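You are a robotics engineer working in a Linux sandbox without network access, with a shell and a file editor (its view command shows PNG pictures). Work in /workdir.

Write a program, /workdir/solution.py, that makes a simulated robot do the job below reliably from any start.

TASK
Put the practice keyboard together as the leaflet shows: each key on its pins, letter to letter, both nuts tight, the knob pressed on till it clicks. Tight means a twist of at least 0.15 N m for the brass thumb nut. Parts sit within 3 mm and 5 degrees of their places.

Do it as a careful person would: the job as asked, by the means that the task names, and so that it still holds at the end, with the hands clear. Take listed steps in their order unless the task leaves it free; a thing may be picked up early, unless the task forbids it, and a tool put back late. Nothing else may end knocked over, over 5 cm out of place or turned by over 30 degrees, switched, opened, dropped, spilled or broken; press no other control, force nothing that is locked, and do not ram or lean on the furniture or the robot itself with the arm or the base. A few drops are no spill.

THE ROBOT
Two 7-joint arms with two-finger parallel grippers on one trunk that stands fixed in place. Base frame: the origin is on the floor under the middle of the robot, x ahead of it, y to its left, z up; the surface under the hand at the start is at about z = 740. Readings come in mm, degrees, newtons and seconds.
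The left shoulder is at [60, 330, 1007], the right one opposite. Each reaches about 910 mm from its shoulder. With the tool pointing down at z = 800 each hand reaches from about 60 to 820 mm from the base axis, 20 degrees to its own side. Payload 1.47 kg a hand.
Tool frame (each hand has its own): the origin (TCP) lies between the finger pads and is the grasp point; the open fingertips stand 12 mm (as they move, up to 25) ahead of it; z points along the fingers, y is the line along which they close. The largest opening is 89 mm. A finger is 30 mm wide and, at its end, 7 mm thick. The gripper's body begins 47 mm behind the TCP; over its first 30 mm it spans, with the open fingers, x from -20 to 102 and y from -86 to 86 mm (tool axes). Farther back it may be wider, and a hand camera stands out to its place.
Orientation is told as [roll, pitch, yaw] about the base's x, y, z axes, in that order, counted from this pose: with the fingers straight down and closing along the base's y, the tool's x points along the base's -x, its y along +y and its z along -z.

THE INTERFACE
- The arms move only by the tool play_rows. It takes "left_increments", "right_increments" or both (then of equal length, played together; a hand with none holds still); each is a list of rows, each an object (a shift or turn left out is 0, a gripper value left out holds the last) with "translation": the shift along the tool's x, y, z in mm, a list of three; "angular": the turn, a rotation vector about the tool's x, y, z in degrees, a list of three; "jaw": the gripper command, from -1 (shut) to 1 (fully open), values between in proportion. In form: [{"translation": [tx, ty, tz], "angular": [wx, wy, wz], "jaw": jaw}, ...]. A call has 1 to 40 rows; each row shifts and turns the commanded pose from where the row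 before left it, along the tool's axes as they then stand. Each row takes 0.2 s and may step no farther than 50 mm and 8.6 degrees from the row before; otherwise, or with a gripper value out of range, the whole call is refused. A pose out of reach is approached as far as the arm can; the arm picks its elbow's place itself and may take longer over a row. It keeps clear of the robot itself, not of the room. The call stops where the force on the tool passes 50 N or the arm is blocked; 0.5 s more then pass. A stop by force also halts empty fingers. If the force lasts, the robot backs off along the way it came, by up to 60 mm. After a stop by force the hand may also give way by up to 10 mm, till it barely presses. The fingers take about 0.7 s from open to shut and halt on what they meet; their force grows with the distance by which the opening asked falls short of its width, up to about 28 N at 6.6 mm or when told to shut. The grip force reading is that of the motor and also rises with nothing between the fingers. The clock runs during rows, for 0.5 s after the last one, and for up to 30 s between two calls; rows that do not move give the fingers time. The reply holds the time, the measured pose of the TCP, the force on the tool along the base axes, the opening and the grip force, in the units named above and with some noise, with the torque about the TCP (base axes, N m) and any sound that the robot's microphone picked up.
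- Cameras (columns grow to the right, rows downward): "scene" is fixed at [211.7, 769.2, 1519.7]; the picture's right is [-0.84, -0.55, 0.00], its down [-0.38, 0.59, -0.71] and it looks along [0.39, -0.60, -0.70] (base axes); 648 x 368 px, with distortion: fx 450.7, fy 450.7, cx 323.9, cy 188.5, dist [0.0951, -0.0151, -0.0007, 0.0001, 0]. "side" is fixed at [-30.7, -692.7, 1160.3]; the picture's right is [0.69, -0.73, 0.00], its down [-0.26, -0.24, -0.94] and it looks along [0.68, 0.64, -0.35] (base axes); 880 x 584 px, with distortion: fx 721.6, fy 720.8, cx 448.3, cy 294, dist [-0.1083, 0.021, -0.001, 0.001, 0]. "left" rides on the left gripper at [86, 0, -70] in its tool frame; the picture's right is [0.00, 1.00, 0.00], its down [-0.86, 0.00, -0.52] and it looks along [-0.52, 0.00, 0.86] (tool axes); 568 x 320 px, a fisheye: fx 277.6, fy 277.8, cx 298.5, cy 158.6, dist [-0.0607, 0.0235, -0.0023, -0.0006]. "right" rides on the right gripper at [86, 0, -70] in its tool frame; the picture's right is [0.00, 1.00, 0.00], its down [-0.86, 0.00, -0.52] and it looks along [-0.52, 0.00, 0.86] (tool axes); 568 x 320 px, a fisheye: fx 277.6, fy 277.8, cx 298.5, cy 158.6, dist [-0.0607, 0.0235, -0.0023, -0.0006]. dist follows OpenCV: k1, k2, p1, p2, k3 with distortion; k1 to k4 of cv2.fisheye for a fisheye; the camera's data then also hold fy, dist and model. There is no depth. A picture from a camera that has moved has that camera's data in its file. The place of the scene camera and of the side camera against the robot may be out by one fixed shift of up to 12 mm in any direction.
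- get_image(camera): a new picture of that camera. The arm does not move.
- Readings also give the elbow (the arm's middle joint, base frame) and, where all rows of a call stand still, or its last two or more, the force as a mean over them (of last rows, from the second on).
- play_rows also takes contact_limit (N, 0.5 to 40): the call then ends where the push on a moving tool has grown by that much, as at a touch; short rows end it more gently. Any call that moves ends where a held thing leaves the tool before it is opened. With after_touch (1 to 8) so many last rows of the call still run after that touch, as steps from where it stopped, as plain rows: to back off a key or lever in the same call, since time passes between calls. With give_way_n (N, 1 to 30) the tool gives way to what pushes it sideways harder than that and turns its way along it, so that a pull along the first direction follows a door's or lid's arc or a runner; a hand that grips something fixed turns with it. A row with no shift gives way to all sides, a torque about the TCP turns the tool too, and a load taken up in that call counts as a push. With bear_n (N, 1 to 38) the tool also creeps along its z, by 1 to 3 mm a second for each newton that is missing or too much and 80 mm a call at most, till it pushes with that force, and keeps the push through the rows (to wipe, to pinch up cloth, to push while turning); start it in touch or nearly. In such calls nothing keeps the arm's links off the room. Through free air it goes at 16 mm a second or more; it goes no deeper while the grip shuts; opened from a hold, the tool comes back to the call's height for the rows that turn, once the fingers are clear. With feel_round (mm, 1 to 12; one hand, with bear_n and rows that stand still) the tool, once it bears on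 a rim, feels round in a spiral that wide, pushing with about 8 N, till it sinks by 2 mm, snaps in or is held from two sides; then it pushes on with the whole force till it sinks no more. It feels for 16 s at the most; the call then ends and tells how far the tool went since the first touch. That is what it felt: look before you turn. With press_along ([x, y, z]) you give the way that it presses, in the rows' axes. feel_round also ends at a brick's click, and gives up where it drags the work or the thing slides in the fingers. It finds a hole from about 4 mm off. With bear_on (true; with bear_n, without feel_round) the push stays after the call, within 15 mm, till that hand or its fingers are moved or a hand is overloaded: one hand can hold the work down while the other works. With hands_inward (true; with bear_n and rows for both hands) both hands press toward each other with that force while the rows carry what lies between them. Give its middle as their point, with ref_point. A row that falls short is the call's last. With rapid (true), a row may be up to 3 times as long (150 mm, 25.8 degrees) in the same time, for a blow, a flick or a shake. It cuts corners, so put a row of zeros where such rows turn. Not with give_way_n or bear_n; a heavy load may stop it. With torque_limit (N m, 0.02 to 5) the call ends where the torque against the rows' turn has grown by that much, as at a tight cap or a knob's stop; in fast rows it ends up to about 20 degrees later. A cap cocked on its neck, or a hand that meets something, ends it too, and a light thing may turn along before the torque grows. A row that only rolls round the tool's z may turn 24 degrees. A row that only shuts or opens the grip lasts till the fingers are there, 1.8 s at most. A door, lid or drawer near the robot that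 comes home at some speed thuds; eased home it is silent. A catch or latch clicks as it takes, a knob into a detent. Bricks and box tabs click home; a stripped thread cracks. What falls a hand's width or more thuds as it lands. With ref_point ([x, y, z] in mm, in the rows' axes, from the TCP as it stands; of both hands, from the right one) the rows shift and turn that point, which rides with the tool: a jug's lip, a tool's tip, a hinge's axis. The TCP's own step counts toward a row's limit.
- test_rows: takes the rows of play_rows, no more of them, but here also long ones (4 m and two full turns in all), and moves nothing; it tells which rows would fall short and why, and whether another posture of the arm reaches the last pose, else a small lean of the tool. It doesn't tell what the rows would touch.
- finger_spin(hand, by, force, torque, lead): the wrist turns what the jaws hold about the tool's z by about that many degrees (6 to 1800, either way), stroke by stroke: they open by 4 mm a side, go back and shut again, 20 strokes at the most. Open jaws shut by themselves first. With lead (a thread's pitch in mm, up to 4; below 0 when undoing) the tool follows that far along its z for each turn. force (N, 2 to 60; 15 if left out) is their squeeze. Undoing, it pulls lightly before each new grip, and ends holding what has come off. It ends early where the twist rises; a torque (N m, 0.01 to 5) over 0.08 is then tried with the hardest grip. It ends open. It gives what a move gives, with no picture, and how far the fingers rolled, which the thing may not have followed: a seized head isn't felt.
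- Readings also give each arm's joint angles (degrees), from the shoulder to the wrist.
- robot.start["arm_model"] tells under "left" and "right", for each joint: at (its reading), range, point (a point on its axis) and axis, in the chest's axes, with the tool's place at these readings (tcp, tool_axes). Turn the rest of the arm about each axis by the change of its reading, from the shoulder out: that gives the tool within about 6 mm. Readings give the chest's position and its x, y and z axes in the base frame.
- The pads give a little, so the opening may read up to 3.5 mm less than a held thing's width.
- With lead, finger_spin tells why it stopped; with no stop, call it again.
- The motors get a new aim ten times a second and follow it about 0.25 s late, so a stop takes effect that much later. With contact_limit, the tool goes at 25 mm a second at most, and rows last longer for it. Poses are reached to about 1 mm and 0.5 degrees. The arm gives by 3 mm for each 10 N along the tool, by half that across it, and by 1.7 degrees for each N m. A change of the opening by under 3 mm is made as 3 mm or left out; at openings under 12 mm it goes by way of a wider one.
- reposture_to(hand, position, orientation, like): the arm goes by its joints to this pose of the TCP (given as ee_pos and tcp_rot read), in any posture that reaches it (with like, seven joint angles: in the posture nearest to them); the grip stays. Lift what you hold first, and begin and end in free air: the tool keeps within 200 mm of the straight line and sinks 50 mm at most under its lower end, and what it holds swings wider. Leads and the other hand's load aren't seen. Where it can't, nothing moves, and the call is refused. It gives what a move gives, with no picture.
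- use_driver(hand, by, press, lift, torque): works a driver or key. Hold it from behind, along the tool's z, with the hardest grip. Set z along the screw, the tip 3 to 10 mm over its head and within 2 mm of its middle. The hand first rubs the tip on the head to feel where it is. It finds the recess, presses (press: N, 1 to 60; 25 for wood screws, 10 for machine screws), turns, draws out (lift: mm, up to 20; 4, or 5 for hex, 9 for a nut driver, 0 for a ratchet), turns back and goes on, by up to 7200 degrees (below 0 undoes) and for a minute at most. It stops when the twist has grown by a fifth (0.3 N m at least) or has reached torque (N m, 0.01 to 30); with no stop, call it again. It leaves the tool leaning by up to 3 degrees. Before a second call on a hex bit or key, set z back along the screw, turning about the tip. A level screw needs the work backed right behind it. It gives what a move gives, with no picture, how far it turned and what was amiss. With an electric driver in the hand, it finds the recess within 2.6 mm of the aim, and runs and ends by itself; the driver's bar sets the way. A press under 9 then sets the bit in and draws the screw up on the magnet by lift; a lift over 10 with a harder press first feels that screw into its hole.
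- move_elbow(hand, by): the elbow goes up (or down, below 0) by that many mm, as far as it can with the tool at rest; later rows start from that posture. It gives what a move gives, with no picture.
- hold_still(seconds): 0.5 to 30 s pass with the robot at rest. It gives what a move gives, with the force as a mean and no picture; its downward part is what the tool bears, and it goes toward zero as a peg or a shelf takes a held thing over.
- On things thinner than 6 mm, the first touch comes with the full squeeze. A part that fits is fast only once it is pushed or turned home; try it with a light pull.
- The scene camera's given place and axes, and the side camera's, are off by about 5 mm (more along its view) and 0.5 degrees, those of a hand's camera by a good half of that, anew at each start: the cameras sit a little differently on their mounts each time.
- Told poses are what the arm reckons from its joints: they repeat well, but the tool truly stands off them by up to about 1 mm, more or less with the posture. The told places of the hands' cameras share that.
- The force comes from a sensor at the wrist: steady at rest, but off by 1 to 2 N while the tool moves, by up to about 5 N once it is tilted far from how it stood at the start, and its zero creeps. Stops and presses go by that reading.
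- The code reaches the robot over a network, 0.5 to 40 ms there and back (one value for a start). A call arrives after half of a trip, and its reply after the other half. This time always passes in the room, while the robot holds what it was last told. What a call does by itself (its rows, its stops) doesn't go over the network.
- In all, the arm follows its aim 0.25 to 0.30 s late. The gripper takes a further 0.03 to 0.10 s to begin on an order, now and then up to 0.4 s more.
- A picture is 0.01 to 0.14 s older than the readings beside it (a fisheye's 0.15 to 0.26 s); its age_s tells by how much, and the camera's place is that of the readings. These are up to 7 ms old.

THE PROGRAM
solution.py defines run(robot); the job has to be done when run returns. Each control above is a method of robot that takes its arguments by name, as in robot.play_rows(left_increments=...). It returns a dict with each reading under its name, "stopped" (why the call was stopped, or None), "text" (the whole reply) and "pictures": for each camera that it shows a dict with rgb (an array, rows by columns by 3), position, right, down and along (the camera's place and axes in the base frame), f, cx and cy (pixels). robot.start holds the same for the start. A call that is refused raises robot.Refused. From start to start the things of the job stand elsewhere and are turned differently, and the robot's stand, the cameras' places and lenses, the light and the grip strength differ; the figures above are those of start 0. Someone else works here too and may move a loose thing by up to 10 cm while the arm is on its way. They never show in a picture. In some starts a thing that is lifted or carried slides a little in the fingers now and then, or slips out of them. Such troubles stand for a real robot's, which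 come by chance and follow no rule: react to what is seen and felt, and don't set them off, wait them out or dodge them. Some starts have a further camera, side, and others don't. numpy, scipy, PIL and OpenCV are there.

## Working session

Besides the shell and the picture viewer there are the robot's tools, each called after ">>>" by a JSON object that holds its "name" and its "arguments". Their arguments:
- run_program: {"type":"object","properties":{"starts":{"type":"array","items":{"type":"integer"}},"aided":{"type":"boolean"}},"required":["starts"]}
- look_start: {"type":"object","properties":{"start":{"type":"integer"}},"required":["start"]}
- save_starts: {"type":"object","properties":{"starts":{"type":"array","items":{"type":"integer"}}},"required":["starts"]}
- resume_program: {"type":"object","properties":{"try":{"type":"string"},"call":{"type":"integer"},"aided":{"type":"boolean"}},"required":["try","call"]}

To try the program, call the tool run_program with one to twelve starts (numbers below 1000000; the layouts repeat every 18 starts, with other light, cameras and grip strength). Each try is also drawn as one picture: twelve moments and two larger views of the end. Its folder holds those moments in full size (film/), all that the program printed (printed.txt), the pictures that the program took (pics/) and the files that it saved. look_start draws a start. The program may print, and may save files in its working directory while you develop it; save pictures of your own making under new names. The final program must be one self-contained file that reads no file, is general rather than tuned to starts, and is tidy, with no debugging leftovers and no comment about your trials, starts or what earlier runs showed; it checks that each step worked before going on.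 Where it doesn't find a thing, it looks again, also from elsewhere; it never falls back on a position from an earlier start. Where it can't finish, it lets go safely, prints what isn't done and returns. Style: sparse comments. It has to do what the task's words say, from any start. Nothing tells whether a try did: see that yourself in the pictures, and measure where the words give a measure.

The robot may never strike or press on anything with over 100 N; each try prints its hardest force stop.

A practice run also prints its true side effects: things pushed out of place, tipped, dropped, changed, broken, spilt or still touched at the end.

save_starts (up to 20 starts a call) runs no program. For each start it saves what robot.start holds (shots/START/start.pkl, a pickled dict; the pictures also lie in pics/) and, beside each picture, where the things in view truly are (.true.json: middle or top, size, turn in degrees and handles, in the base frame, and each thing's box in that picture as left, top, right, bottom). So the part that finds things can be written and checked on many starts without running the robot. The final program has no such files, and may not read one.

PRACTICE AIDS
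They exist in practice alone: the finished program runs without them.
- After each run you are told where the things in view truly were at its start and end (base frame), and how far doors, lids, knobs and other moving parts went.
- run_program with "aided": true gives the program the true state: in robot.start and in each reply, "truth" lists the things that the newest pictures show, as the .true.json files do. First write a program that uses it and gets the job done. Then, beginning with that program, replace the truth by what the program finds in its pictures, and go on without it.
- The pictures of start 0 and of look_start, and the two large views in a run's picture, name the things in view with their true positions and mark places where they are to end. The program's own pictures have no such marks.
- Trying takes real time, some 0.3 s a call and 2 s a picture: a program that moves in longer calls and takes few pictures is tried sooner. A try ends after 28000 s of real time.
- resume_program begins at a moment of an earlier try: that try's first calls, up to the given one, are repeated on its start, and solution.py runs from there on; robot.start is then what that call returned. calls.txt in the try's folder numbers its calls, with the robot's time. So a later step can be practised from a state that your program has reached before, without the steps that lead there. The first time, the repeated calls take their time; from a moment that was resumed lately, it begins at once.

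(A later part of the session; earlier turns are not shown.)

```bash
cd /workdir/dev; cat p3_parts.py
```

```text
# ---------------------------------------------------------------- the loose parts
# A key's frame has the base's y, so that it only moves along x and z to its seat.

def slab(xs, ys, zs, top_xs=None, top_ys=None):
    ring = lambda x, y, z: np.array([(x[0], y[0], z), (x[1], y[0], z), (x[1], y[1], z), (x[0], y[1], z)], float)
    return ring(xs, ys, zs[0]), ring(top_xs or xs, top_ys or ys, zs[1])


def drum(radii, zs):
    angles = np.arange(24) * np.pi / 12
    return tuple(np.stack([r * np.cos(angles), r * np.sin(angles), 0 * angles + z], 1) for r, z in zip(radii, zs))


class Shape:
    """A part as convex pieces, with the colour step at its rim and the marks on its top."""

    def __init__(self, name, pieces, step=None, marks=None):
        self.name, self.pieces, self.marks, self.rimmed = name, pieces, marks or Outline(), step is not None
        self.corners = np.vstack([np.vstack(piece) for piece in pieces])
        self.low, self.high = self.corners.min(0), self.corners.max(0)
        self.middle = (self.low + self.high) / 2
        self.faces = [np.unique(ConvexHull(np.vstack(piece)).equations.round(6), axis=0) for piece in pieces]
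        self.edges = Outline()
        for lower, upper in pieces:
            for a, b in [*zip(lower, np.roll(lower, 1, 0)), *zip(upper, np.roll(upper, 1, 0)), *zip(lower, upper)]:
                spacing = 1.5 if 8 < math.dist(a[:2], b[:2]) < 15 else 3.5
                self.edges.line(a, b, step if self.rimmed else BRIGHT, "rim", spacing, outward=UP)

    def blocks(self, eye, points, before=np.inf):
        """Which sight lines from the eye through the points meet the part."""
        hit = np.zeros(len(points), bool)
        for faces in self.faces:
            closing = (points - eye) @ faces[:, :3].T
            when = -(faces[:, :3] @ eye + faces[:, 3]) / np.where(np.abs(closing) < 1e-9, 1e-9, closing)
            enter = np.where(closing < 0, when, 0).max(1)
            hit |= (enter < np.where(closing >= 0, when, np.inf).min(1)) & (enter < before)
        return hit

    def outline(self, view, pose):
        eye = apply(inverse(pose), view.pose[:3, 3])
        points = self.edges.points
        side = np.cross(self.edges.tangents, points - eye)
        side /= np.linalg.norm(side, axis=1, keepdims=True) + 1e-9
        plus, minus = self.blocks(eye, points + 0.05 * side), self.blocks(eye, points - 0.05 * side)
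        shown = (plus != minus) & self.rimmed
        rim = self.edges.only(shown)
        rim.outward = np.where(plus[:, None], -side, side)[shown]
        return rim.join(self.marks.only(~self.blocks(eye, self.marks.points, 0.995)))


KEY_FRONT, KEY_NOTCH, KEY_REAR, KEY_TOP, KEY_DOT_Y = -74.0, -26.0, 76.0, 16.0, -57.5
SLOT_EDGES = LOW_C_X - PITCH / 2 + np.r_[np.arange(5) * 3 * PITCH / 5, (3 + np.arange(8) * 4 / 7) * PITCH, 8 * PITCH]
SLOT_X = (SLOT_EDGES[:-1] + SLOT_EDGES[1:]) / 2
WHITE_SLOTS, BLACK_SLOTS = (0, 2, 4, 5, 7, 9, 11, 12), (1, 3, 6, 8, 10)


def white_key(index):
    slot, centre = WHITE_SLOTS[index], LOW_C_X + index * PITCH
    tail = (SLOT_EDGES[slot] - centre + 0.5, SLOT_EDGES[slot + 1] - centre - 0.5)
    tint = np.array(DOT_COLOURS[index]) - 235.0
    marks = Outline().ring((0, KEY_DOT_Y, KEY_TOP), 8.6, tint / np.abs(tint).sum(), "dot", 24)
    marks.ring((SLOT_X[slot] - centre, REAR_PIN_Y, KEY_TOP), 2.5, -BRIGHT, "hole", 8)
    right = [(11.25, KEY_FRONT), (11.25, KEY_NOTCH), (tail[1], KEY_NOTCH), (tail[1], KEY_REAR)]
    left = [(tail[0], KEY_REAR), (tail[0], KEY_NOTCH), (-11.25, KEY_NOTCH), (-11.25, KEY_FRONT)]
    marks.loop(right + left, KEY_TOP, (0.1, 0.3, 0.6), "rim", 3.0)
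    return Shape(NOTES[index], [slab((-11.25, 11.25), (KEY_FRONT, KEY_NOTCH), (0, KEY_TOP)),
                                slab(tail, (KEY_NOTCH - 1, KEY_REAR), (0, KEY_TOP))], marks=marks)


def panel_marks():
    marks = Outline().loop([(-110, -4), (110, -4), (110, 4), (-110, 4)], 12, (0.6, 0.4, 0), "stripe")
    for x in (-136, 136):
        marks.ring((x, 0, 12), 3.3, (0, -0.4, -0.6), "hole", 10)
    return marks


def black_marks():
    marks = Outline().ring((0, REAR_PIN_Y, KEY_TOP), 2.5, -BRIGHT, "hole", 12)
    return marks.line((-5, -20.5, 27), (5, -20.5, 27), -REDDER, "end", 1.2).line(
        (5.5, 75.6, KEY_TOP), (-5.5, 75.6, KEY_TOP), -REDDER, "end", 1.2)


WHITE_KEYS = [white_key(index) for index in range(8)]
BLACK_KEY = Shape("black key", [slab((-5.75, 5.75), (-24.5, 75.6), (0, KEY_TOP)),
                                slab((-5.75, 5.75), (-24.5, 37.5), (KEY_TOP, 27), (-5, 5), (-20.5, 37.5))],
                  (-0.5, -0.3, -0.3), black_marks())
PANEL = Shape("top panel", [slab((-150, 150), (-25, 25), (0, 12))], -REDDER, panel_marks())
GOLD_RIM, GOLD_TOP = (0.4, 0.3, -1.0), (0.4, 0.6, -0.7)
NUT = Shape("nut", [drum((10.9, 11.85), (2.4, 11.5)), drum((11.85, 10.15), (11.5, 16))], GOLD_RIM,
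            Outline().ring((0, 0, 16), 10.15, GOLD_TOP, "top", 24))
KNOB = Shape("knob", [drum((11.1, 11.8), (0.8, 10.6)), drum((11.8, 10.6), (10.6, 18))], GOLD_RIM,
             Outline().ring((0, 0, 18), 10.6, GOLD_TOP, "top", 24))


def is_round(shape):
    return shape in (NUT, KNOB)


class Part:
    def __init__(self, shape, pose, merit=1.0):
        self.shape, self.pose, self.merit = shape, pose, merit

    @property
    def centre(self):
        return apply(self.pose, self.shape.middle)

    def hides(self, view, points):
        local = inverse(self.pose)
        return self.shape.blocks(apply(local, view.pose[:3, 3]), apply(local, points), 0.99)

    def distance(self, points):
        """How far points lie beside the part, seen from above."""
        corners = apply(self.pose, self.shape.corners)[:, :2].astype(np.float32)
        middle, size, angle = cv2.minAreaRect(corners)
        local = (np.asarray(points)[..., :2] - middle) @ turn([0, 0, angle])[:2, :2]
        return np.linalg.norm(np.maximum(np.abs(local) - np.array(size) / 2, 0), axis=-1)


def fit_shape(views, shape, pose, spread, reaches):
    """Like fit_pose, but turning about the part's middle and with its rim as each view sees it."""
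    middle = frame(shape.middle)
    place = lambda x: nudged(pose @ middle, x) @ inverse(middle)
    spread = np.r_[spread, [0.5] * 2 * (len(views) - 1)]
    layout = lambda x: [(shifted(view.pose, (*x[4 + 2 * i:6 + 2 * i], 0)) if i else view.pose, place(x))
                        for i, view in enumerate(views)]
    fit = None
    for stage in reaches:
        now = pose if fit is None else place(fit.x)
        fit = Fit([(view, shape.outline(view, now)) for view in views], layout, spread, stage, fit and fit.x)
    fit.pose = place(fit.x)
    return fit


# ---------------------------------------------------------------- finding parts on the table

PALE, DARK, GOLD, BLUE = range(4)
UNSEEN = 9.0


def ramp(values, low, high):
    return np.clip((values - low) / (high - low), 0, 1)


def classify(view):
    """For each pixel, how pale, dark, golden, blue or wooden it is, judged against the table top."""
    if not hasattr(view, "classes"):
        soft = cv2.GaussianBlur(view.rgb, (0, 0), 0.8)
        warmth = np.log((soft[..., 0] + 12) / (soft[..., 2] + 12))
        light = (soft @ BRIGHT).astype(np.float32)
        likely = (view.clear(6) > 0) & (warmth > 0.2) & (warmth < 1.1) & (soft[..., 1] > 0.65 * soft[..., 0]) & (light > 60)
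        usual = np.median(warmth[likely]) if likely.sum() > 2000 else 0.55
        weight = (likely & (np.abs(warmth - usual) < 0.25)).astype(np.float32) + 1e-5
        spread = lambda image: cv2.blur(cv2.blur(image, (31, 31)), (31, 31))
        shine = light / np.maximum(spread(light * weight) / spread(weight), 50)
        grey = ramp(warmth, 0.7 * usual, 0.35 * usual)
        blue = ramp(warmth, -0.35, -0.6) * ramp(soft[..., 2] - soft[..., 0], 12, 22)
        dark = np.maximum(ramp(shine, 0.55, 0.4), grey * ramp(shine, 0.75, 0.6)) * (1 - blue)
        gold = ramp(warmth, usual + 0.35, usual + 0.7) * (1 - dark) * (soft[..., 1] > 0.55 * soft[..., 0])
        pale = grey * ramp(shine, 0.65, 0.85) * (1 - blue)
        wood = np.clip(1 - pale - dark - gold - blue, 0, 1) * (soft[..., 1] > 0.6 * soft[..., 0])
        view.classes = np.dstack([pale, dark, gold, blue]).astype(np.float32), wood.astype(np.float32)
        view.cold = ramp(warmth, 0.8 * usual, 0.4 * usual).astype(np.float32)
    return view.classes


def sharpness(view, points):
    """How well a view shows the table at these points."""
    ray = view.pose[:3, 3] - points
    distance = np.linalg.norm(ray, axis=-1)
    return (view.focal[0] / distance) ** 2 * np.maximum(ray[..., 2] / distance, 0) ** 3


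class Chart:
    """What several views together show on the table, seen from above."""
    corner, step, size = np.array([160.0, -620.0]), 2.0, (440, 730)

    def __init__(self, views, level=0.0):
        x, y = np.mgrid[:self.size[0], :self.size[1]] * self.step + self.corner[:, None, None]
        self.points = points = np.stack([x, y, np.full(x.shape, TABLE + level + 14)], -1)
        total, self.cover, self.bare = 0, 0, False
        for view in views:
            pixels, ground, clear = view.pixels(points), view.pixels(points - 14 * UP), view.clear(4)
            sharp = sharpness(view, points).astype(np.float32)
            weight = sharp * view.sample(pixels, clear, cv2.INTER_NEAREST)
            kinds, wood = classify(view)
            total = total + weight[..., None] * view.sample(pixels, kinds)
            self.cover = self.cover + weight
            self.bare = self.bare | (view.sample(ground, wood * clear) > 0.6) & (sharp > 0.01)
        self.classes = total / (self.cover[..., None] + 1e-3)

    def clear_off(self, part):
        covered = part.distance(self.points) < 3
        self.classes[covered], self.bare = 0, self.bare | covered

    @classmethod
    def cells(cls, points):
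        return (np.asarray(points)[..., :2] - cls.corner) / cls.step

    @classmethod
    def index(cls, points):
        cells = np.round(cls.cells(points)).astype(np.int32)
        return tuple(np.clip(cells[..., i], 0, cls.size[i] - 1) for i in (0, 1))

    def bars(self, kind, length, width, rim, least):
        """Places where a bar of this kind stands out from what lies round it: (score, x, y, direction)."""
        image = np.ascontiguousarray(self.classes[..., kind])
        half = int((length / 2 + rim) / self.step) + 2
        row, column = np.mgrid[-half:half + 1, -half:half + 1] * self.step
        best, heading = np.full(image.shape, -1.0, np.float32), np.zeros(image.shape)
        for angle in np.arange(0, 180, 450 / length) if length > width else [0]:
            c, s = math.cos(math.radians(angle)), math.sin(math.radians(angle))
            along, across = np.abs(row * c + column * s), np.abs(column * c - row * s)
            inside = ramp(along - length / 2, 1, -1) * ramp(across - width / 2, 1, -1)
            beside = (along < length / 2) * (np.abs(across - width / 2 - rim) < 3)
            beyond = (across < width / 2) * (np.abs(along - length / 2 - rim / 2) < 3)
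            kernel = inside / inside.sum() - 0.7 * beside / beside.sum() - 0.3 * beyond / beyond.sum()
            score = cv2.filter2D(image, -1, kernel.astype(np.float32), borderType=cv2.BORDER_CONSTANT)
            heading[score > best] = angle
            best = np.maximum(best, score)
        on_table = cv2.blur(self.bare.astype(np.float32), (half + 15,) * 2) > 0.25
        rows, columns = np.nonzero(on_table & (best > least) & (best >= cv2.dilate(best, np.ones((11, 11), np.uint8))))
        return sorted(((best[r, c], *(self.corner + self.step * np.array([r, c])), heading[r, c]) for r, c in zip(rows, columns)), reverse=True)


def best_views(views, pose, shape, count=3, least=0.02):
    """The views that show most of a part most sharply."""
    points = apply(pose, shape.edges.points[::5])
    merits = []
    for view in views:
        shown = view.sample(view.pixels(points), view.clear(), cv2.INTER_NEAREST).mean()
        merits.append(shown ** 2 * sharpness(view, points).mean() * (shown > 0.4))
    return [views[i] for i in np.argsort(merits)[::-1][:count] if merits[i] > max(least, 0.12 * max(merits))]


def circle(centre, radius, count=16):
    return Outline().ring(centre, radius, BRIGHT, count=count).points


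def carry(poses, points):
    """The points as each of a stack of poses carries them."""
    return np.einsum("nij,pj->npi", poses[:, :3, :3], points) + poses[:, None, :3, 3]


def hue_of(colours):
    level = np.log(np.asarray(colours, float) + 25)
    return level - level.mean(-1, keepdims=True)


def dot_gaps(views, poses):
    """For a white key at each pose: how far the colour where its dot would be lies from each note's."""
    spots = np.vstack([circle((0, KEY_DOT_Y, KEY_TOP), 6.3, 12), circle((0, -39, KEY_TOP), 6, 6)])
    hues, gaps = hue_of(DOT_COLOURS), np.full((len(poses), 8), np.nan)
    for view in views:
        pixels = view.pixels(carry(poses, spots))
        shown = (view.sample(pixels, view.clear(), cv2.INTER_NEAREST) > 0).mean(1) > 0.9
        shown &= sharpness(view, carry(poses, spots[:1])[:, 0]) > 0.06
        seen = hue_of(view.sample(pixels))
        white = seen[:, 12:].mean(1, keepdims=True)
        seen = seen[:, :12] - white
        strength = np.clip(seen.mean(1) @ hues.T / (hues ** 2).sum(1), 0.4, 1.4)
        apart = np.linalg.norm(seen[:, :, None] - strength[:, None, :, None] * hues, axis=-1).mean(1)
        gap = apart / (strength * np.linalg.norm(hues, axis=1)) + 2 * np.maximum(np.linalg.norm(white, axis=-1) - 0.15, 0)
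        gaps = np.fmin(gaps, np.where(shown[:, None], gap, np.nan))
    return np.nan_to_num(gaps, nan=UNSEEN)


def hole_contrast(view, pose):
    """How much darker or warmer than its top a black key is where its hole should be."""
    line = box((-0.7, 0.7), REAR_PIN_Y + np.array([-1.5, 0, 1.5, -8, -6.5, 6.5, 8]), (KEY_TOP,))
    colours = np.log(view.sample(view.pixels(apply(pose, line))).reshape(2, 7, 3).mean(0) + 8)
    gaps = np.array([colours[around].mean(0) - colours[:3] for around in ([3, 4], [5, 6])])
    return np.maximum((gaps @ BRIGHT).min(0), (gaps @ -REDDER).min(0)).max()


def cold_top(view, pose):
    """How much colder in colour the top of a black key is than what shows beside and beyond it."""
    classify(view)
    cold = lambda points: view.sample(view.pixels(apply(pose, points)), view.cold).mean()
    top = np.vstack([box((-3.5, 0, 3.5), np.linspace(-17, 35, 8), (27,)), box((-4, 4), (52, 58, 70), (KEY_TOP,))])
    ends = lambda out: np.vstack([box((-3, 0, 3), (-20.5 - out,), (27,)), box((-3, 0, 3), (75.6 + out,), (KEY_TOP,))])
    return (cold(top) - min(cold(top + (side, 0, 0)) for side in (-12, 12)) + cold(ends(-1.8)) - cold(ends(1.8))) / 2


ROUGH, ROUGH_REACH = (5, 6, 0.3, 0.01, 0.01, 3), ((5, 4), (3, 2, 1.5))
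STOCK = {**dict.fromkeys(WHITE_KEYS, 1), BLACK_KEY: 5, PANEL: 1, NUT: 2, KNOB: 1}


def merit_of(part):
    return part.merit


def lying(shape, x, y, yaw):
    return flat(x, y, TABLE, yaw) @ frame(-shape.middle * (1, 1, 0))


def rated(views, shape, pose, reaches=ROUGH_REACH, known=False):
    """The part as fitted to the views that show it best, with a merit; a known white key need not show its dot."""
    near = best_views(views, pose, shape)
    if not near:
        return Part(shape, pose, 0.0)
    fit = fit_shape(near, shape, pose, ROUGH, reaches)
    merit = np.mean((fit.strong / (1 + (fit.miss / 0.9) ** 4))[fit.seen]) if fit.seen.any() else 0.0
    if shape in WHITE_KEYS:
        gap = dot_gaps(views, fit.pose[None])[0, WHITE_KEYS.index(shape)]
        merit -= 0.1 if known and gap == UNSEEN else 0.6 * np.clip(gap - 0.3, 0, 1)
    if shape is BLACK_KEY:
        merit += np.mean([0.25 * ramp(hole_contrast(view, fit.pose), 0.1, 0.5) + 0.25 * ramp(cold_top(view, fit.pose), 0.1, 0.9)
                          for view in near]) - 0.25
    return Part(shape, fit.pose, merit)


def refound(view, shape, pose, turnable=True):
    """The part in a close view, wherever near this pose it lies."""
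    if is_round(shape):
        rounds = [[(x, y, 0) for x, y in ((0, 0), (5, 0), (-5, 0), (0, 5), (0, -5))]]
    else:
        rounds = [[(0, along, 0) for along in (0, 6, -6, 13, -13)], list(itertools.product((-6, 0, 6), (-7, 7), (-7, 0, 7)))]
    middle, best = frame(shape.middle), Part(shape, pose, 0.0)
    for starts in rounds:
        if best.merit < 0.75:
            starts = [flat(*((along, side) if shape is PANEL else (side, along)), 0, yaw) for side, along, yaw in starts]
            best = max([best] + [rated([view], shape, pose @ middle @ start @ inverse(middle), ((8, 5), (3, 2, 1.5)), True)
                                 for start in starts], key=merit_of)
    if shape is BLACK_KEY and turnable and best.merit < 0.7:
        other = refound(view, shape, lying(shape, *best.centre[:2], yaw_of(best.pose) + 180), False)
        return other if other.merit > best.merit + 0.15 else best
    return best


def polished(views, part):
    """The best match near a first one that may have caught on a shadow."""
    for _ in range(2):
        if part.merit < 0.8:
            x, y = part.centre[:2]
            poses = [lying(part.shape, x, y, yaw_of(part.pose) + yaw) @ frame((side, along, 0))
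                     for yaw in (-5, 5, 175, 185) for side in (-3, 3) for along in (-4, 4)]
            part = max([part] + [rated(views, part.shape, pose) for pose in poses], key=merit_of)
    return part


def white_key_at(views, x, y, heading):
    found = []
    for yaw in (heading - 90, heading + 90):
        pose = lying(WHITE_KEYS[1], x, y, yaw)
        tries = np.array([pose @ frame((dx, dy, 0)) for dx in range(-8, 9, 2) for dy in range(-20, 21, 2)])
        gaps = dot_gaps(views, tries)
        for index in np.argsort(gaps.min(0))[:3]:
            if gaps[:, index].min() < 0.6:
                found.append(rated(views, WHITE_KEYS[index], tries[gaps[:, index].argmin()]))
    return found


def guess_parts(views, chart, wanted):
    guesses = []
    if wanted & set(WHITE_KEYS):
        for _, x, y, heading in chart.bars(PALE, 150, 13, 15, 0.35)[:24]:
            guesses += white_key_at(views, x, y, heading)
    if BLACK_KEY in wanted:
        for score, x, y, heading in chart.bars(DARK, 98, 10, 16, 0.3)[:12]:
            best = max((rated(views, BLACK_KEY, lying(BLACK_KEY, x, y, heading + way) @ frame((0, along, 0)))
                        for way in (-90, 90) for along in (-6, 6)), key=merit_of)
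            guesses.append(polished(views, best) if score > 0.6 else best)
    if wanted & {NUT, KNOB}:
        for _, x, y, _ in chart.bars(GOLD, 18, 18, 14, 0.25)[:8]:
            guesses += [rated(views, shape, lying(shape, x, y, 0)) for shape in (NUT, KNOB)]
    if PANEL in wanted:
        for _, x, y, heading in chart.bars(BLUE, 296, 46, 8, 0.35)[:3]:
            guesses.append(rated(views, PANEL, lying(PANEL, x, y, heading)))
    return guesses


def on_table(chart, part):
    low, high = part.shape.low - 16, part.shape.high + 16
    around = Outline().loop([low[:2], (high[0], low[1]), high[:2], (low[0], high[1])], 0, BRIGHT).points
    return chart.bare[chart.index(apply(part.pose, around))].mean() > (0.3 if part.merit > 0.75 else 0.55)


def strays_on(base, fitted, views):
    """Nuts and knobs that lie loose on the keyboard."""
    found = []
    for level in (DECK_Z - 0.5, DECK_Z + 12):
        chart = Chart(views, level)
        chart.bare = base.distance(chart.points) < 20
        for (_, x, y, _), shape in itertools.product(chart.bars(GOLD, 18, 18, 14, 0.25)[:5], (NUT, KNOB)):
            part = rated(views, shape, raised(lying(shape, x, y, 0), level))
            if part.merit > 0.68 and all(other.distance(part.centre) > 8 for other in fitted if is_round(other.shape)):
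                found.append(part)
    return found


def find_parts(views, chart, stock, fixed, earlier=()):
    """The best matches for so many parts of each shape; what was found earlier stands if it is now out of sight."""
    guesses = [part for part in guess_parts(views, chart, {shape for shape in stock if stock[shape]}) if on_table(chart, part)]
    guesses += [rated(views, part.shape, part.pose, known=True) if best_views(views, part.pose, part.shape, least=0.25) else part
                for part in earlier]
    parts = []
    for part in sorted(guesses, key=merit_of, reverse=True):
        shape = part.shape
        inside = apply(part.pose, shape.middle + np.linspace(-0.4, 0.4, 9)[:, None] * (shape.high - shape.low) * (0, 1, 0))
        if (part.merit > (0.4 if is_round(shape) else 0.5) and sum(other.shape is shape for other in parts) < stock[shape]
                and all((other.distance(inside) > 0).mean() > 0.6 for other in parts + fixed * bool(part.pose[2, 3] < TABLE + 20))):
            parts.append(part)
    return parts
```

```bash
cd /workdir/dev; cat p4_plan.py
```

```text
# ---------------------------------------------------------------- room to move

STUDS, STUD_Z, SHAFT, SHAFT_Z = ((-137.6, 64.0), (134.3, 64.0)), 60.0, (-112.5, 3.8), 52.0
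BASE = Shape("base", [slab(BASE_X, BASE_Y, (0, DECK_Z))]
             + [slab((x - 3, x + 3), (y - 3, y + 3), (DECK_Z, STUD_Z)) for x, y in (*STUDS, SHAFT)])
WALLS = Shape("walls", [slab(xs, (WELL_Y[0], BASE_Y[1]), (0, DECK_Z)) for xs in ((BASE_X[0], WELL_X[0]), (WELL_X[1], BASE_X[1]))]
              + [slab(WELL_X, (WELL_Y[1], BASE_Y[1]), (0, DECK_Z))])


def disc(radius):
    return cv2.getStructuringElement(cv2.MORPH_ELLIPSE, (2 * round(radius / Chart.step) + 1,) * 2)


def finger_points(opening, tip):
    half = opening / 2
    one = np.vstack([box(np.linspace(-15, 15, 5), (half, half + 7), (tip,)),
                     box((-12, 0, 12), (half + 12,), (tip - 18,)), box((-15, 0, 15), (half + 18,), (tip - 40,)),
                     box((-15, 15), (half + 30, half + 42), (tip - 60,))])
    return np.vstack([one, one * (1, -1, 1)])


BODY_POINTS = np.vstack([box((-20, 20), np.linspace(-45, 45, 7), (-47,)),
                         box(np.linspace(38, 102, 5), (-30, -15, 0, 15, 30), (-47,)), box((102,), (-30, 0, 30), (-77,)),
                         circle((0, 0, -120), 55)[::2], circle((0, 0, -220), 55)[::2]])


def hand_points(opening, tip=None):
    return np.vstack([finger_points(opening, tip or tip_length(opening)), BODY_POINTS])


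def heights_of(parts):
    heights = np.zeros(Chart.size, np.float32)
    for part in parts:
        for piece in part.shape.pieces:
            corners = apply(part.pose, np.vstack(piece))
            hull = cv2.convexHull(np.round(Chart.cells(corners)[:, ::-1]).astype(np.int32))
            heights = np.maximum(heights, cv2.fillConvexPoly(0 * heights, hull, float(corners[:, 2].max() - TABLE)))
    return heights


def room_on(bare, cover, parts):
    """For each cell, how far it lies from all that was seen to be neither table top nor a part; below 0 inside."""
    known = cv2.morphologyEx(bare.astype(np.uint8), cv2.MORPH_OPEN, disc(6)) | cv2.dilate(
        (heights_of(parts) > 0).astype(np.uint8), disc(4))
    count, labels = cv2.connectedComponents(known)
    known = labels == 1 + np.argmax(np.bincount(labels.ravel(), minlength=2)[1:])
    other = cv2.morphologyEx((~known & (cover > 0.01)).astype(np.uint8), cv2.MORPH_OPEN, disc(20))
    return Chart.step * (cv2.distanceTransform(1 - other, cv2.DIST_L2, 3) - cv2.distanceTransform(other, cv2.DIST_L2, 3))


class Relief:
    """Tells how near a set of points comes to the parts on the table and to whatever else stands there."""
    CLASH = 1000

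    def __init__(self, parts, room):
        heights = heights_of(parts)
        self.layers = [(cv2.dilate(heights, disc(margin)), over, cost)
                       for margin, over, cost in ((2, 2, self.CLASH), (4, 4, 60), (8, 6, 30), (18, 12, 12))]
        self.room = room

    def highest(self, points):
        return TABLE + self.layers[2][0][Chart.index(points)]

    def crowding(self, points):
        cells, z = Chart.index(points), points[..., 2] - TABLE
        cost = (np.maximum(30 - (self.room[cells] + np.clip(0.3 * z, 0, 20) * (z < 140) + 999 * (z > 320)).min(-1), 0) / 3) ** 2
        for heights, over, price in self.layers:
            top = heights[cells]
            cost = cost + price * ((top > 0) & (z < top + over)).any(-1)
        return cost


# ---------------------------------------------------------------- choosing grips

class Grip:
    """How a hand takes a part: the tool's pose in the part's frame before and after the fingers shut."""

    def __init__(self, arm, before, after, width, opening, cost):
        self.arm, self.before, self.after, self.width, self.opening, self.cost = arm, before, after, width, opening, cost


def twins(shape, pose):
    """The poses in which the part looks and fits the same."""
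    return [pose @ flat(0, 0, 0, yaw) for yaw in range(0, 360, 15 if is_round(shape) else 180 if shape is PANEL else 360)]


def fitting_hold(shape):
    """The tool's pose in the part's frame for fitting it, and the width between the fingers."""
    if shape in WHITE_KEYS:
        place, depth, yaw, width = (0, -44), 8, 90, 22.5
    elif shape is BLACK_KEY:
        place, depth, yaw, width = (0, 14), 13, 90, 11.5
    elif shape is PANEL:
        place, depth, yaw, width = (40, 0), 9.5, 0, 50
    else:
        place, depth, yaw, width = (0, 0), 12, 0, shape.high[0] - shape.low[0]
    return tool((*place, shape.high[2] - depth + tip_length(width)), yaw), width


def handles(shape):
    """Where a part can be taken just to carry it: x, y, the fingers' yaw, the width, the cost."""
    if is_round(shape):
        return [(0, 0, 0, shape.high[0] - shape.low[0], 0)]
    if shape is PANEL:
        return [(x, 0, 0, 50, (x / 10) ** 2) for x in range(-120, 121, 20)]
    if shape is BLACK_KEY:
        places = [(0, y, 11.5) for y in (-14, 5, 25, 45, 64)]
    else:
        tail = shape.pieces[1][0][:, 0]
        places = [(0, y, 22.5) for y in (-64, -46)] + [(tail.mean(), y, np.ptp(tail)) for y in (-4, 20, 44, 64)]
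    return [(x, y, yaw, width, abs(y - shape.middle[1]) / 6) for x, y, width in places for yaw in (90, -90)]


def strain(arm, poses, spare=9):
    slack, wind = arm.slack(poses), 180 - np.abs(arm.winding(poses) - 180)
    across = -arm.side * poses[..., 1, 3]
    cost = np.maximum(25 - slack, 0) + 3 * np.maximum(16 - wind, 0) + np.maximum(across - 120, 0) / 2
    for place, radius in arm.balked:
        cost = cost + 200 * (np.linalg.norm(poses[..., :2, 3] - place, axis=-1) < radius)
    return np.where((slack < 7) | (wind < spare) | (across > 190), Relief.CLASH, cost)


def turning(arm, poses, others):
    return np.abs(arm.winding(poses) - arm.winding(others))


def fitting_costs(arm, shape, poses, seats, relief):
    """For a part at each pose: what it costs this arm to fit it, with which opening and on which seat."""
    hold, width = fitting_hold(shape)
    takes, puts = poses @ hold, np.array(seats) @ hold
    crowding = np.array([relief.crowding(carry(takes, hand_points(width + gap, tip_length(width)))) + price
                         for gap, price in ((16, 0), (8, 15))])
    ways = (strain(arm, puts, 5) + turning(arm, takes[:, None], puts[None]) / 20
            + np.linalg.norm(takes[:, None, :2, 3] - puts[:, :2, 3], axis=-1) / 30)
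    return strain(arm, takes) + 20 * arm.parked + crowding.min(0) + ways.min(1), width + np.array([16, 8])[crowding.argmin(0)], ways.argmin(1)


def plan_fitting(arms, part, seats, relief):
    """The best way to take a part and fit it in one go: the grip, the part's pose for it and the seat."""
    poses, plans = np.array(twins(part.shape, part.pose)), []
    hold, width = fitting_hold(part.shape)
    for arm in arms:
        costs, openings, chosen = fitting_costs(arm, part.shape, poses, seats, relief)
        i = costs.argmin()
        plans.append((Grip(arm, hold, hold, width, openings[i], costs[i]), poses[i], seats[chosen[i]]))
    return min(plans, key=lambda plan: plan[0].cost)


def carrying_grips(arm, part, relief):
    """Ways to take a part with a leaning hand, best first."""
    shape, found = part.shape, []
    skews = (0,) if is_round(shape) else (0, -10, 10, -20, 20) if shape is PANEL else (0, -12, 12, -24, 24, -36, 36)
    rolls = (0,) if is_round(shape) else (0, -3, 3, -6, 6) if shape is PANEL else (0, -5, 5, -10, 10)
    angles = np.array(list(itertools.product(skews, range(-36, 37, 4), rolls)), float)
    leans = Rotation.from_euler("YX", angles[:, 1:], degrees=True).as_matrix() @ DOWN
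    itself = Relief([part], np.full(Chart.size, 99.0))
    for twin in twins(shape, np.eye(4)):
        for x, y, yaw, width, price in handles(shape):
            tip = tip_length(width)
            lift = 2.5 - (leans @ finger_points(width + 12, tip)[:10].T)[:, 2].min(1).clip(
                None, (leans @ (finger_points(width + 12, tip)[:10] * (1, -1, 1)).T)[:, 2].min(1))
            before, after = (np.tile(np.eye(4), (len(angles), 1, 1)) for _ in range(2))
            for poses, turns in ((before, yaw + angles[:, 0]), (after, yaw + 0 * angles[:, 0])):
                poses[:, :3, :3] = Rotation.from_euler("z", turns[:, None], degrees=True).as_matrix() @ leans
                poses[:, :3, 3] = (x, y, 0) - poses[:, :3, 2] * (tip - 7)
                poses[:, 2, 3] = lift
                poses[:] = twin @ poses
            takes = part.pose @ before
            cost = strain(arm, takes) + price + np.abs(angles) @ (1.5, 1.0, 6.0)
            for skew in skews:
                chosen = np.nonzero((angles[:, 0] == skew) & (cost < Relief.CLASH))[0]
                if not len(chosen):
                    continue
                opening = width / math.cos(math.radians(skew)) + 30 * math.tan(math.radians(abs(skew))) + 12
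                body = carry(takes[chosen], BODY_POINTS)
                swung = np.array([part.pose @ twin @ flat(x, y, 0, skew * share) @ frame((-x, -y, 0)) for share in (0.5, 1)])
                total = (cost[chosen] + relief.crowding(carry(takes[chosen], hand_points(opening, tip)))
                         + itself.crowding(body) + Relief.CLASH * (body[..., 2].min(1) < TABLE + 8)
                         + (relief.crowding(carry(swung, shape.edges.points)).max() if skew else 0))
                i = chosen[total.argmin()]
                found.append(Grip(arm, before[i], after[i], width, opening, total.min()))
    return sorted(found, key=lambda grip: grip.cost)


def plan_staging(arms, part, grip, seats, relief):
    """Where to lay down a part held like this so that it can be fitted from there: the cost and the pose."""
    shape = part.shape
    x, y, yaw = (grid.ravel() for grid in np.mgrid[290:720:24, -360:600:24, 0:360:30])
    spots = np.tile(np.eye(4), (len(x), 1, 1))
    spots[:, :3, :3] = Rotation.from_euler("z", yaw[:, None], degrees=True).as_matrix()
    spots[:, :3, 3] = np.stack([x, y, TABLE + 0 * x], 1)
    puts, take = spots @ grip.after, part.pose @ grip.before
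    cost = (strain(grip.arm, puts) + turning(grip.arm, puts, take) / 15
            + np.linalg.norm(puts[:, :2, 3] - take[:2, 3], axis=1) / 25 + np.maximum(380 - x, 0) / 4)
    low, high = shape.low - 8, shape.high + 8
    floor = box(*(np.linspace(low[i], high[i], int((high[i] - low[i]) / 15) + 2) for i in (0, 1)), (0,))
    good = np.nonzero(cost < Relief.CLASH)[0]
    cost[good] += 2 * relief.crowding(carry(spots[good], floor))
    good = np.nonzero(cost < Relief.CLASH)[0]
    cost[good] += relief.crowding(carry(puts[good], hand_points(grip.width + 14)))
    flips = twins(shape, np.eye(4))[::6 if is_round(shape) else 1]
    cost[good] += np.min([fitting_costs(arm, shape, spots[good] @ flip, seats[::3 if is_round(shape) else 1], relief)[0]
                          for arm in arms for flip in flips], 0)
    return cost.min(), spots[cost.argmin()]


def plan_fetching(arms, part, seats, relief):
    """The best way to bring a part to where it can be taken for fitting: the grip and the spot."""
    plans = []
    for arm in arms:
        for grip in carrying_grips(arm, part, relief)[:1]:
            cost, spot = plan_staging(arms, part, grip, seats, relief)
            grip.cost += cost
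            plans.append((grip, spot))
    return min(plans, key=lambda plan: plan[0].cost, default=(None, None))


def plan_dragging(arms, part, relief):
    """The best way to draw a part into the open with the shut fingertips on its top: the cost, arm, pose and shift."""
    shape, plans = part.shape, []
    y = 54 if shape is BLACK_KEY else -46 if shape in WHITE_KEYS else 0
    top = apply(part.pose, (0, y, KEY_TOP if shape is BLACK_KEY else shape.high[2])) + tip_length(0) * UP
    points = apply(part.pose, shape.edges.points)
    for shift in circle((0, 0, 0), 36):
        way = sum(relief.crowding(points[:, None] + share * shift).mean() for share in (0.15, 0.4, 0.7, 1, 1))
        for arm, yaw in itertools.product(arms, range(0, 360, 90)):
            start = tool(top, yaw_of(part.pose) + yaw)
            ends = np.array([start, shifted(start, shift)])
            hand = (strain(arm, ends) + relief.crowding(carry(ends, hand_points(0)))).max()
            plans.append((way + hand, arm, start, shift))
    return min(plans, key=lambda plan: plan[0])
```

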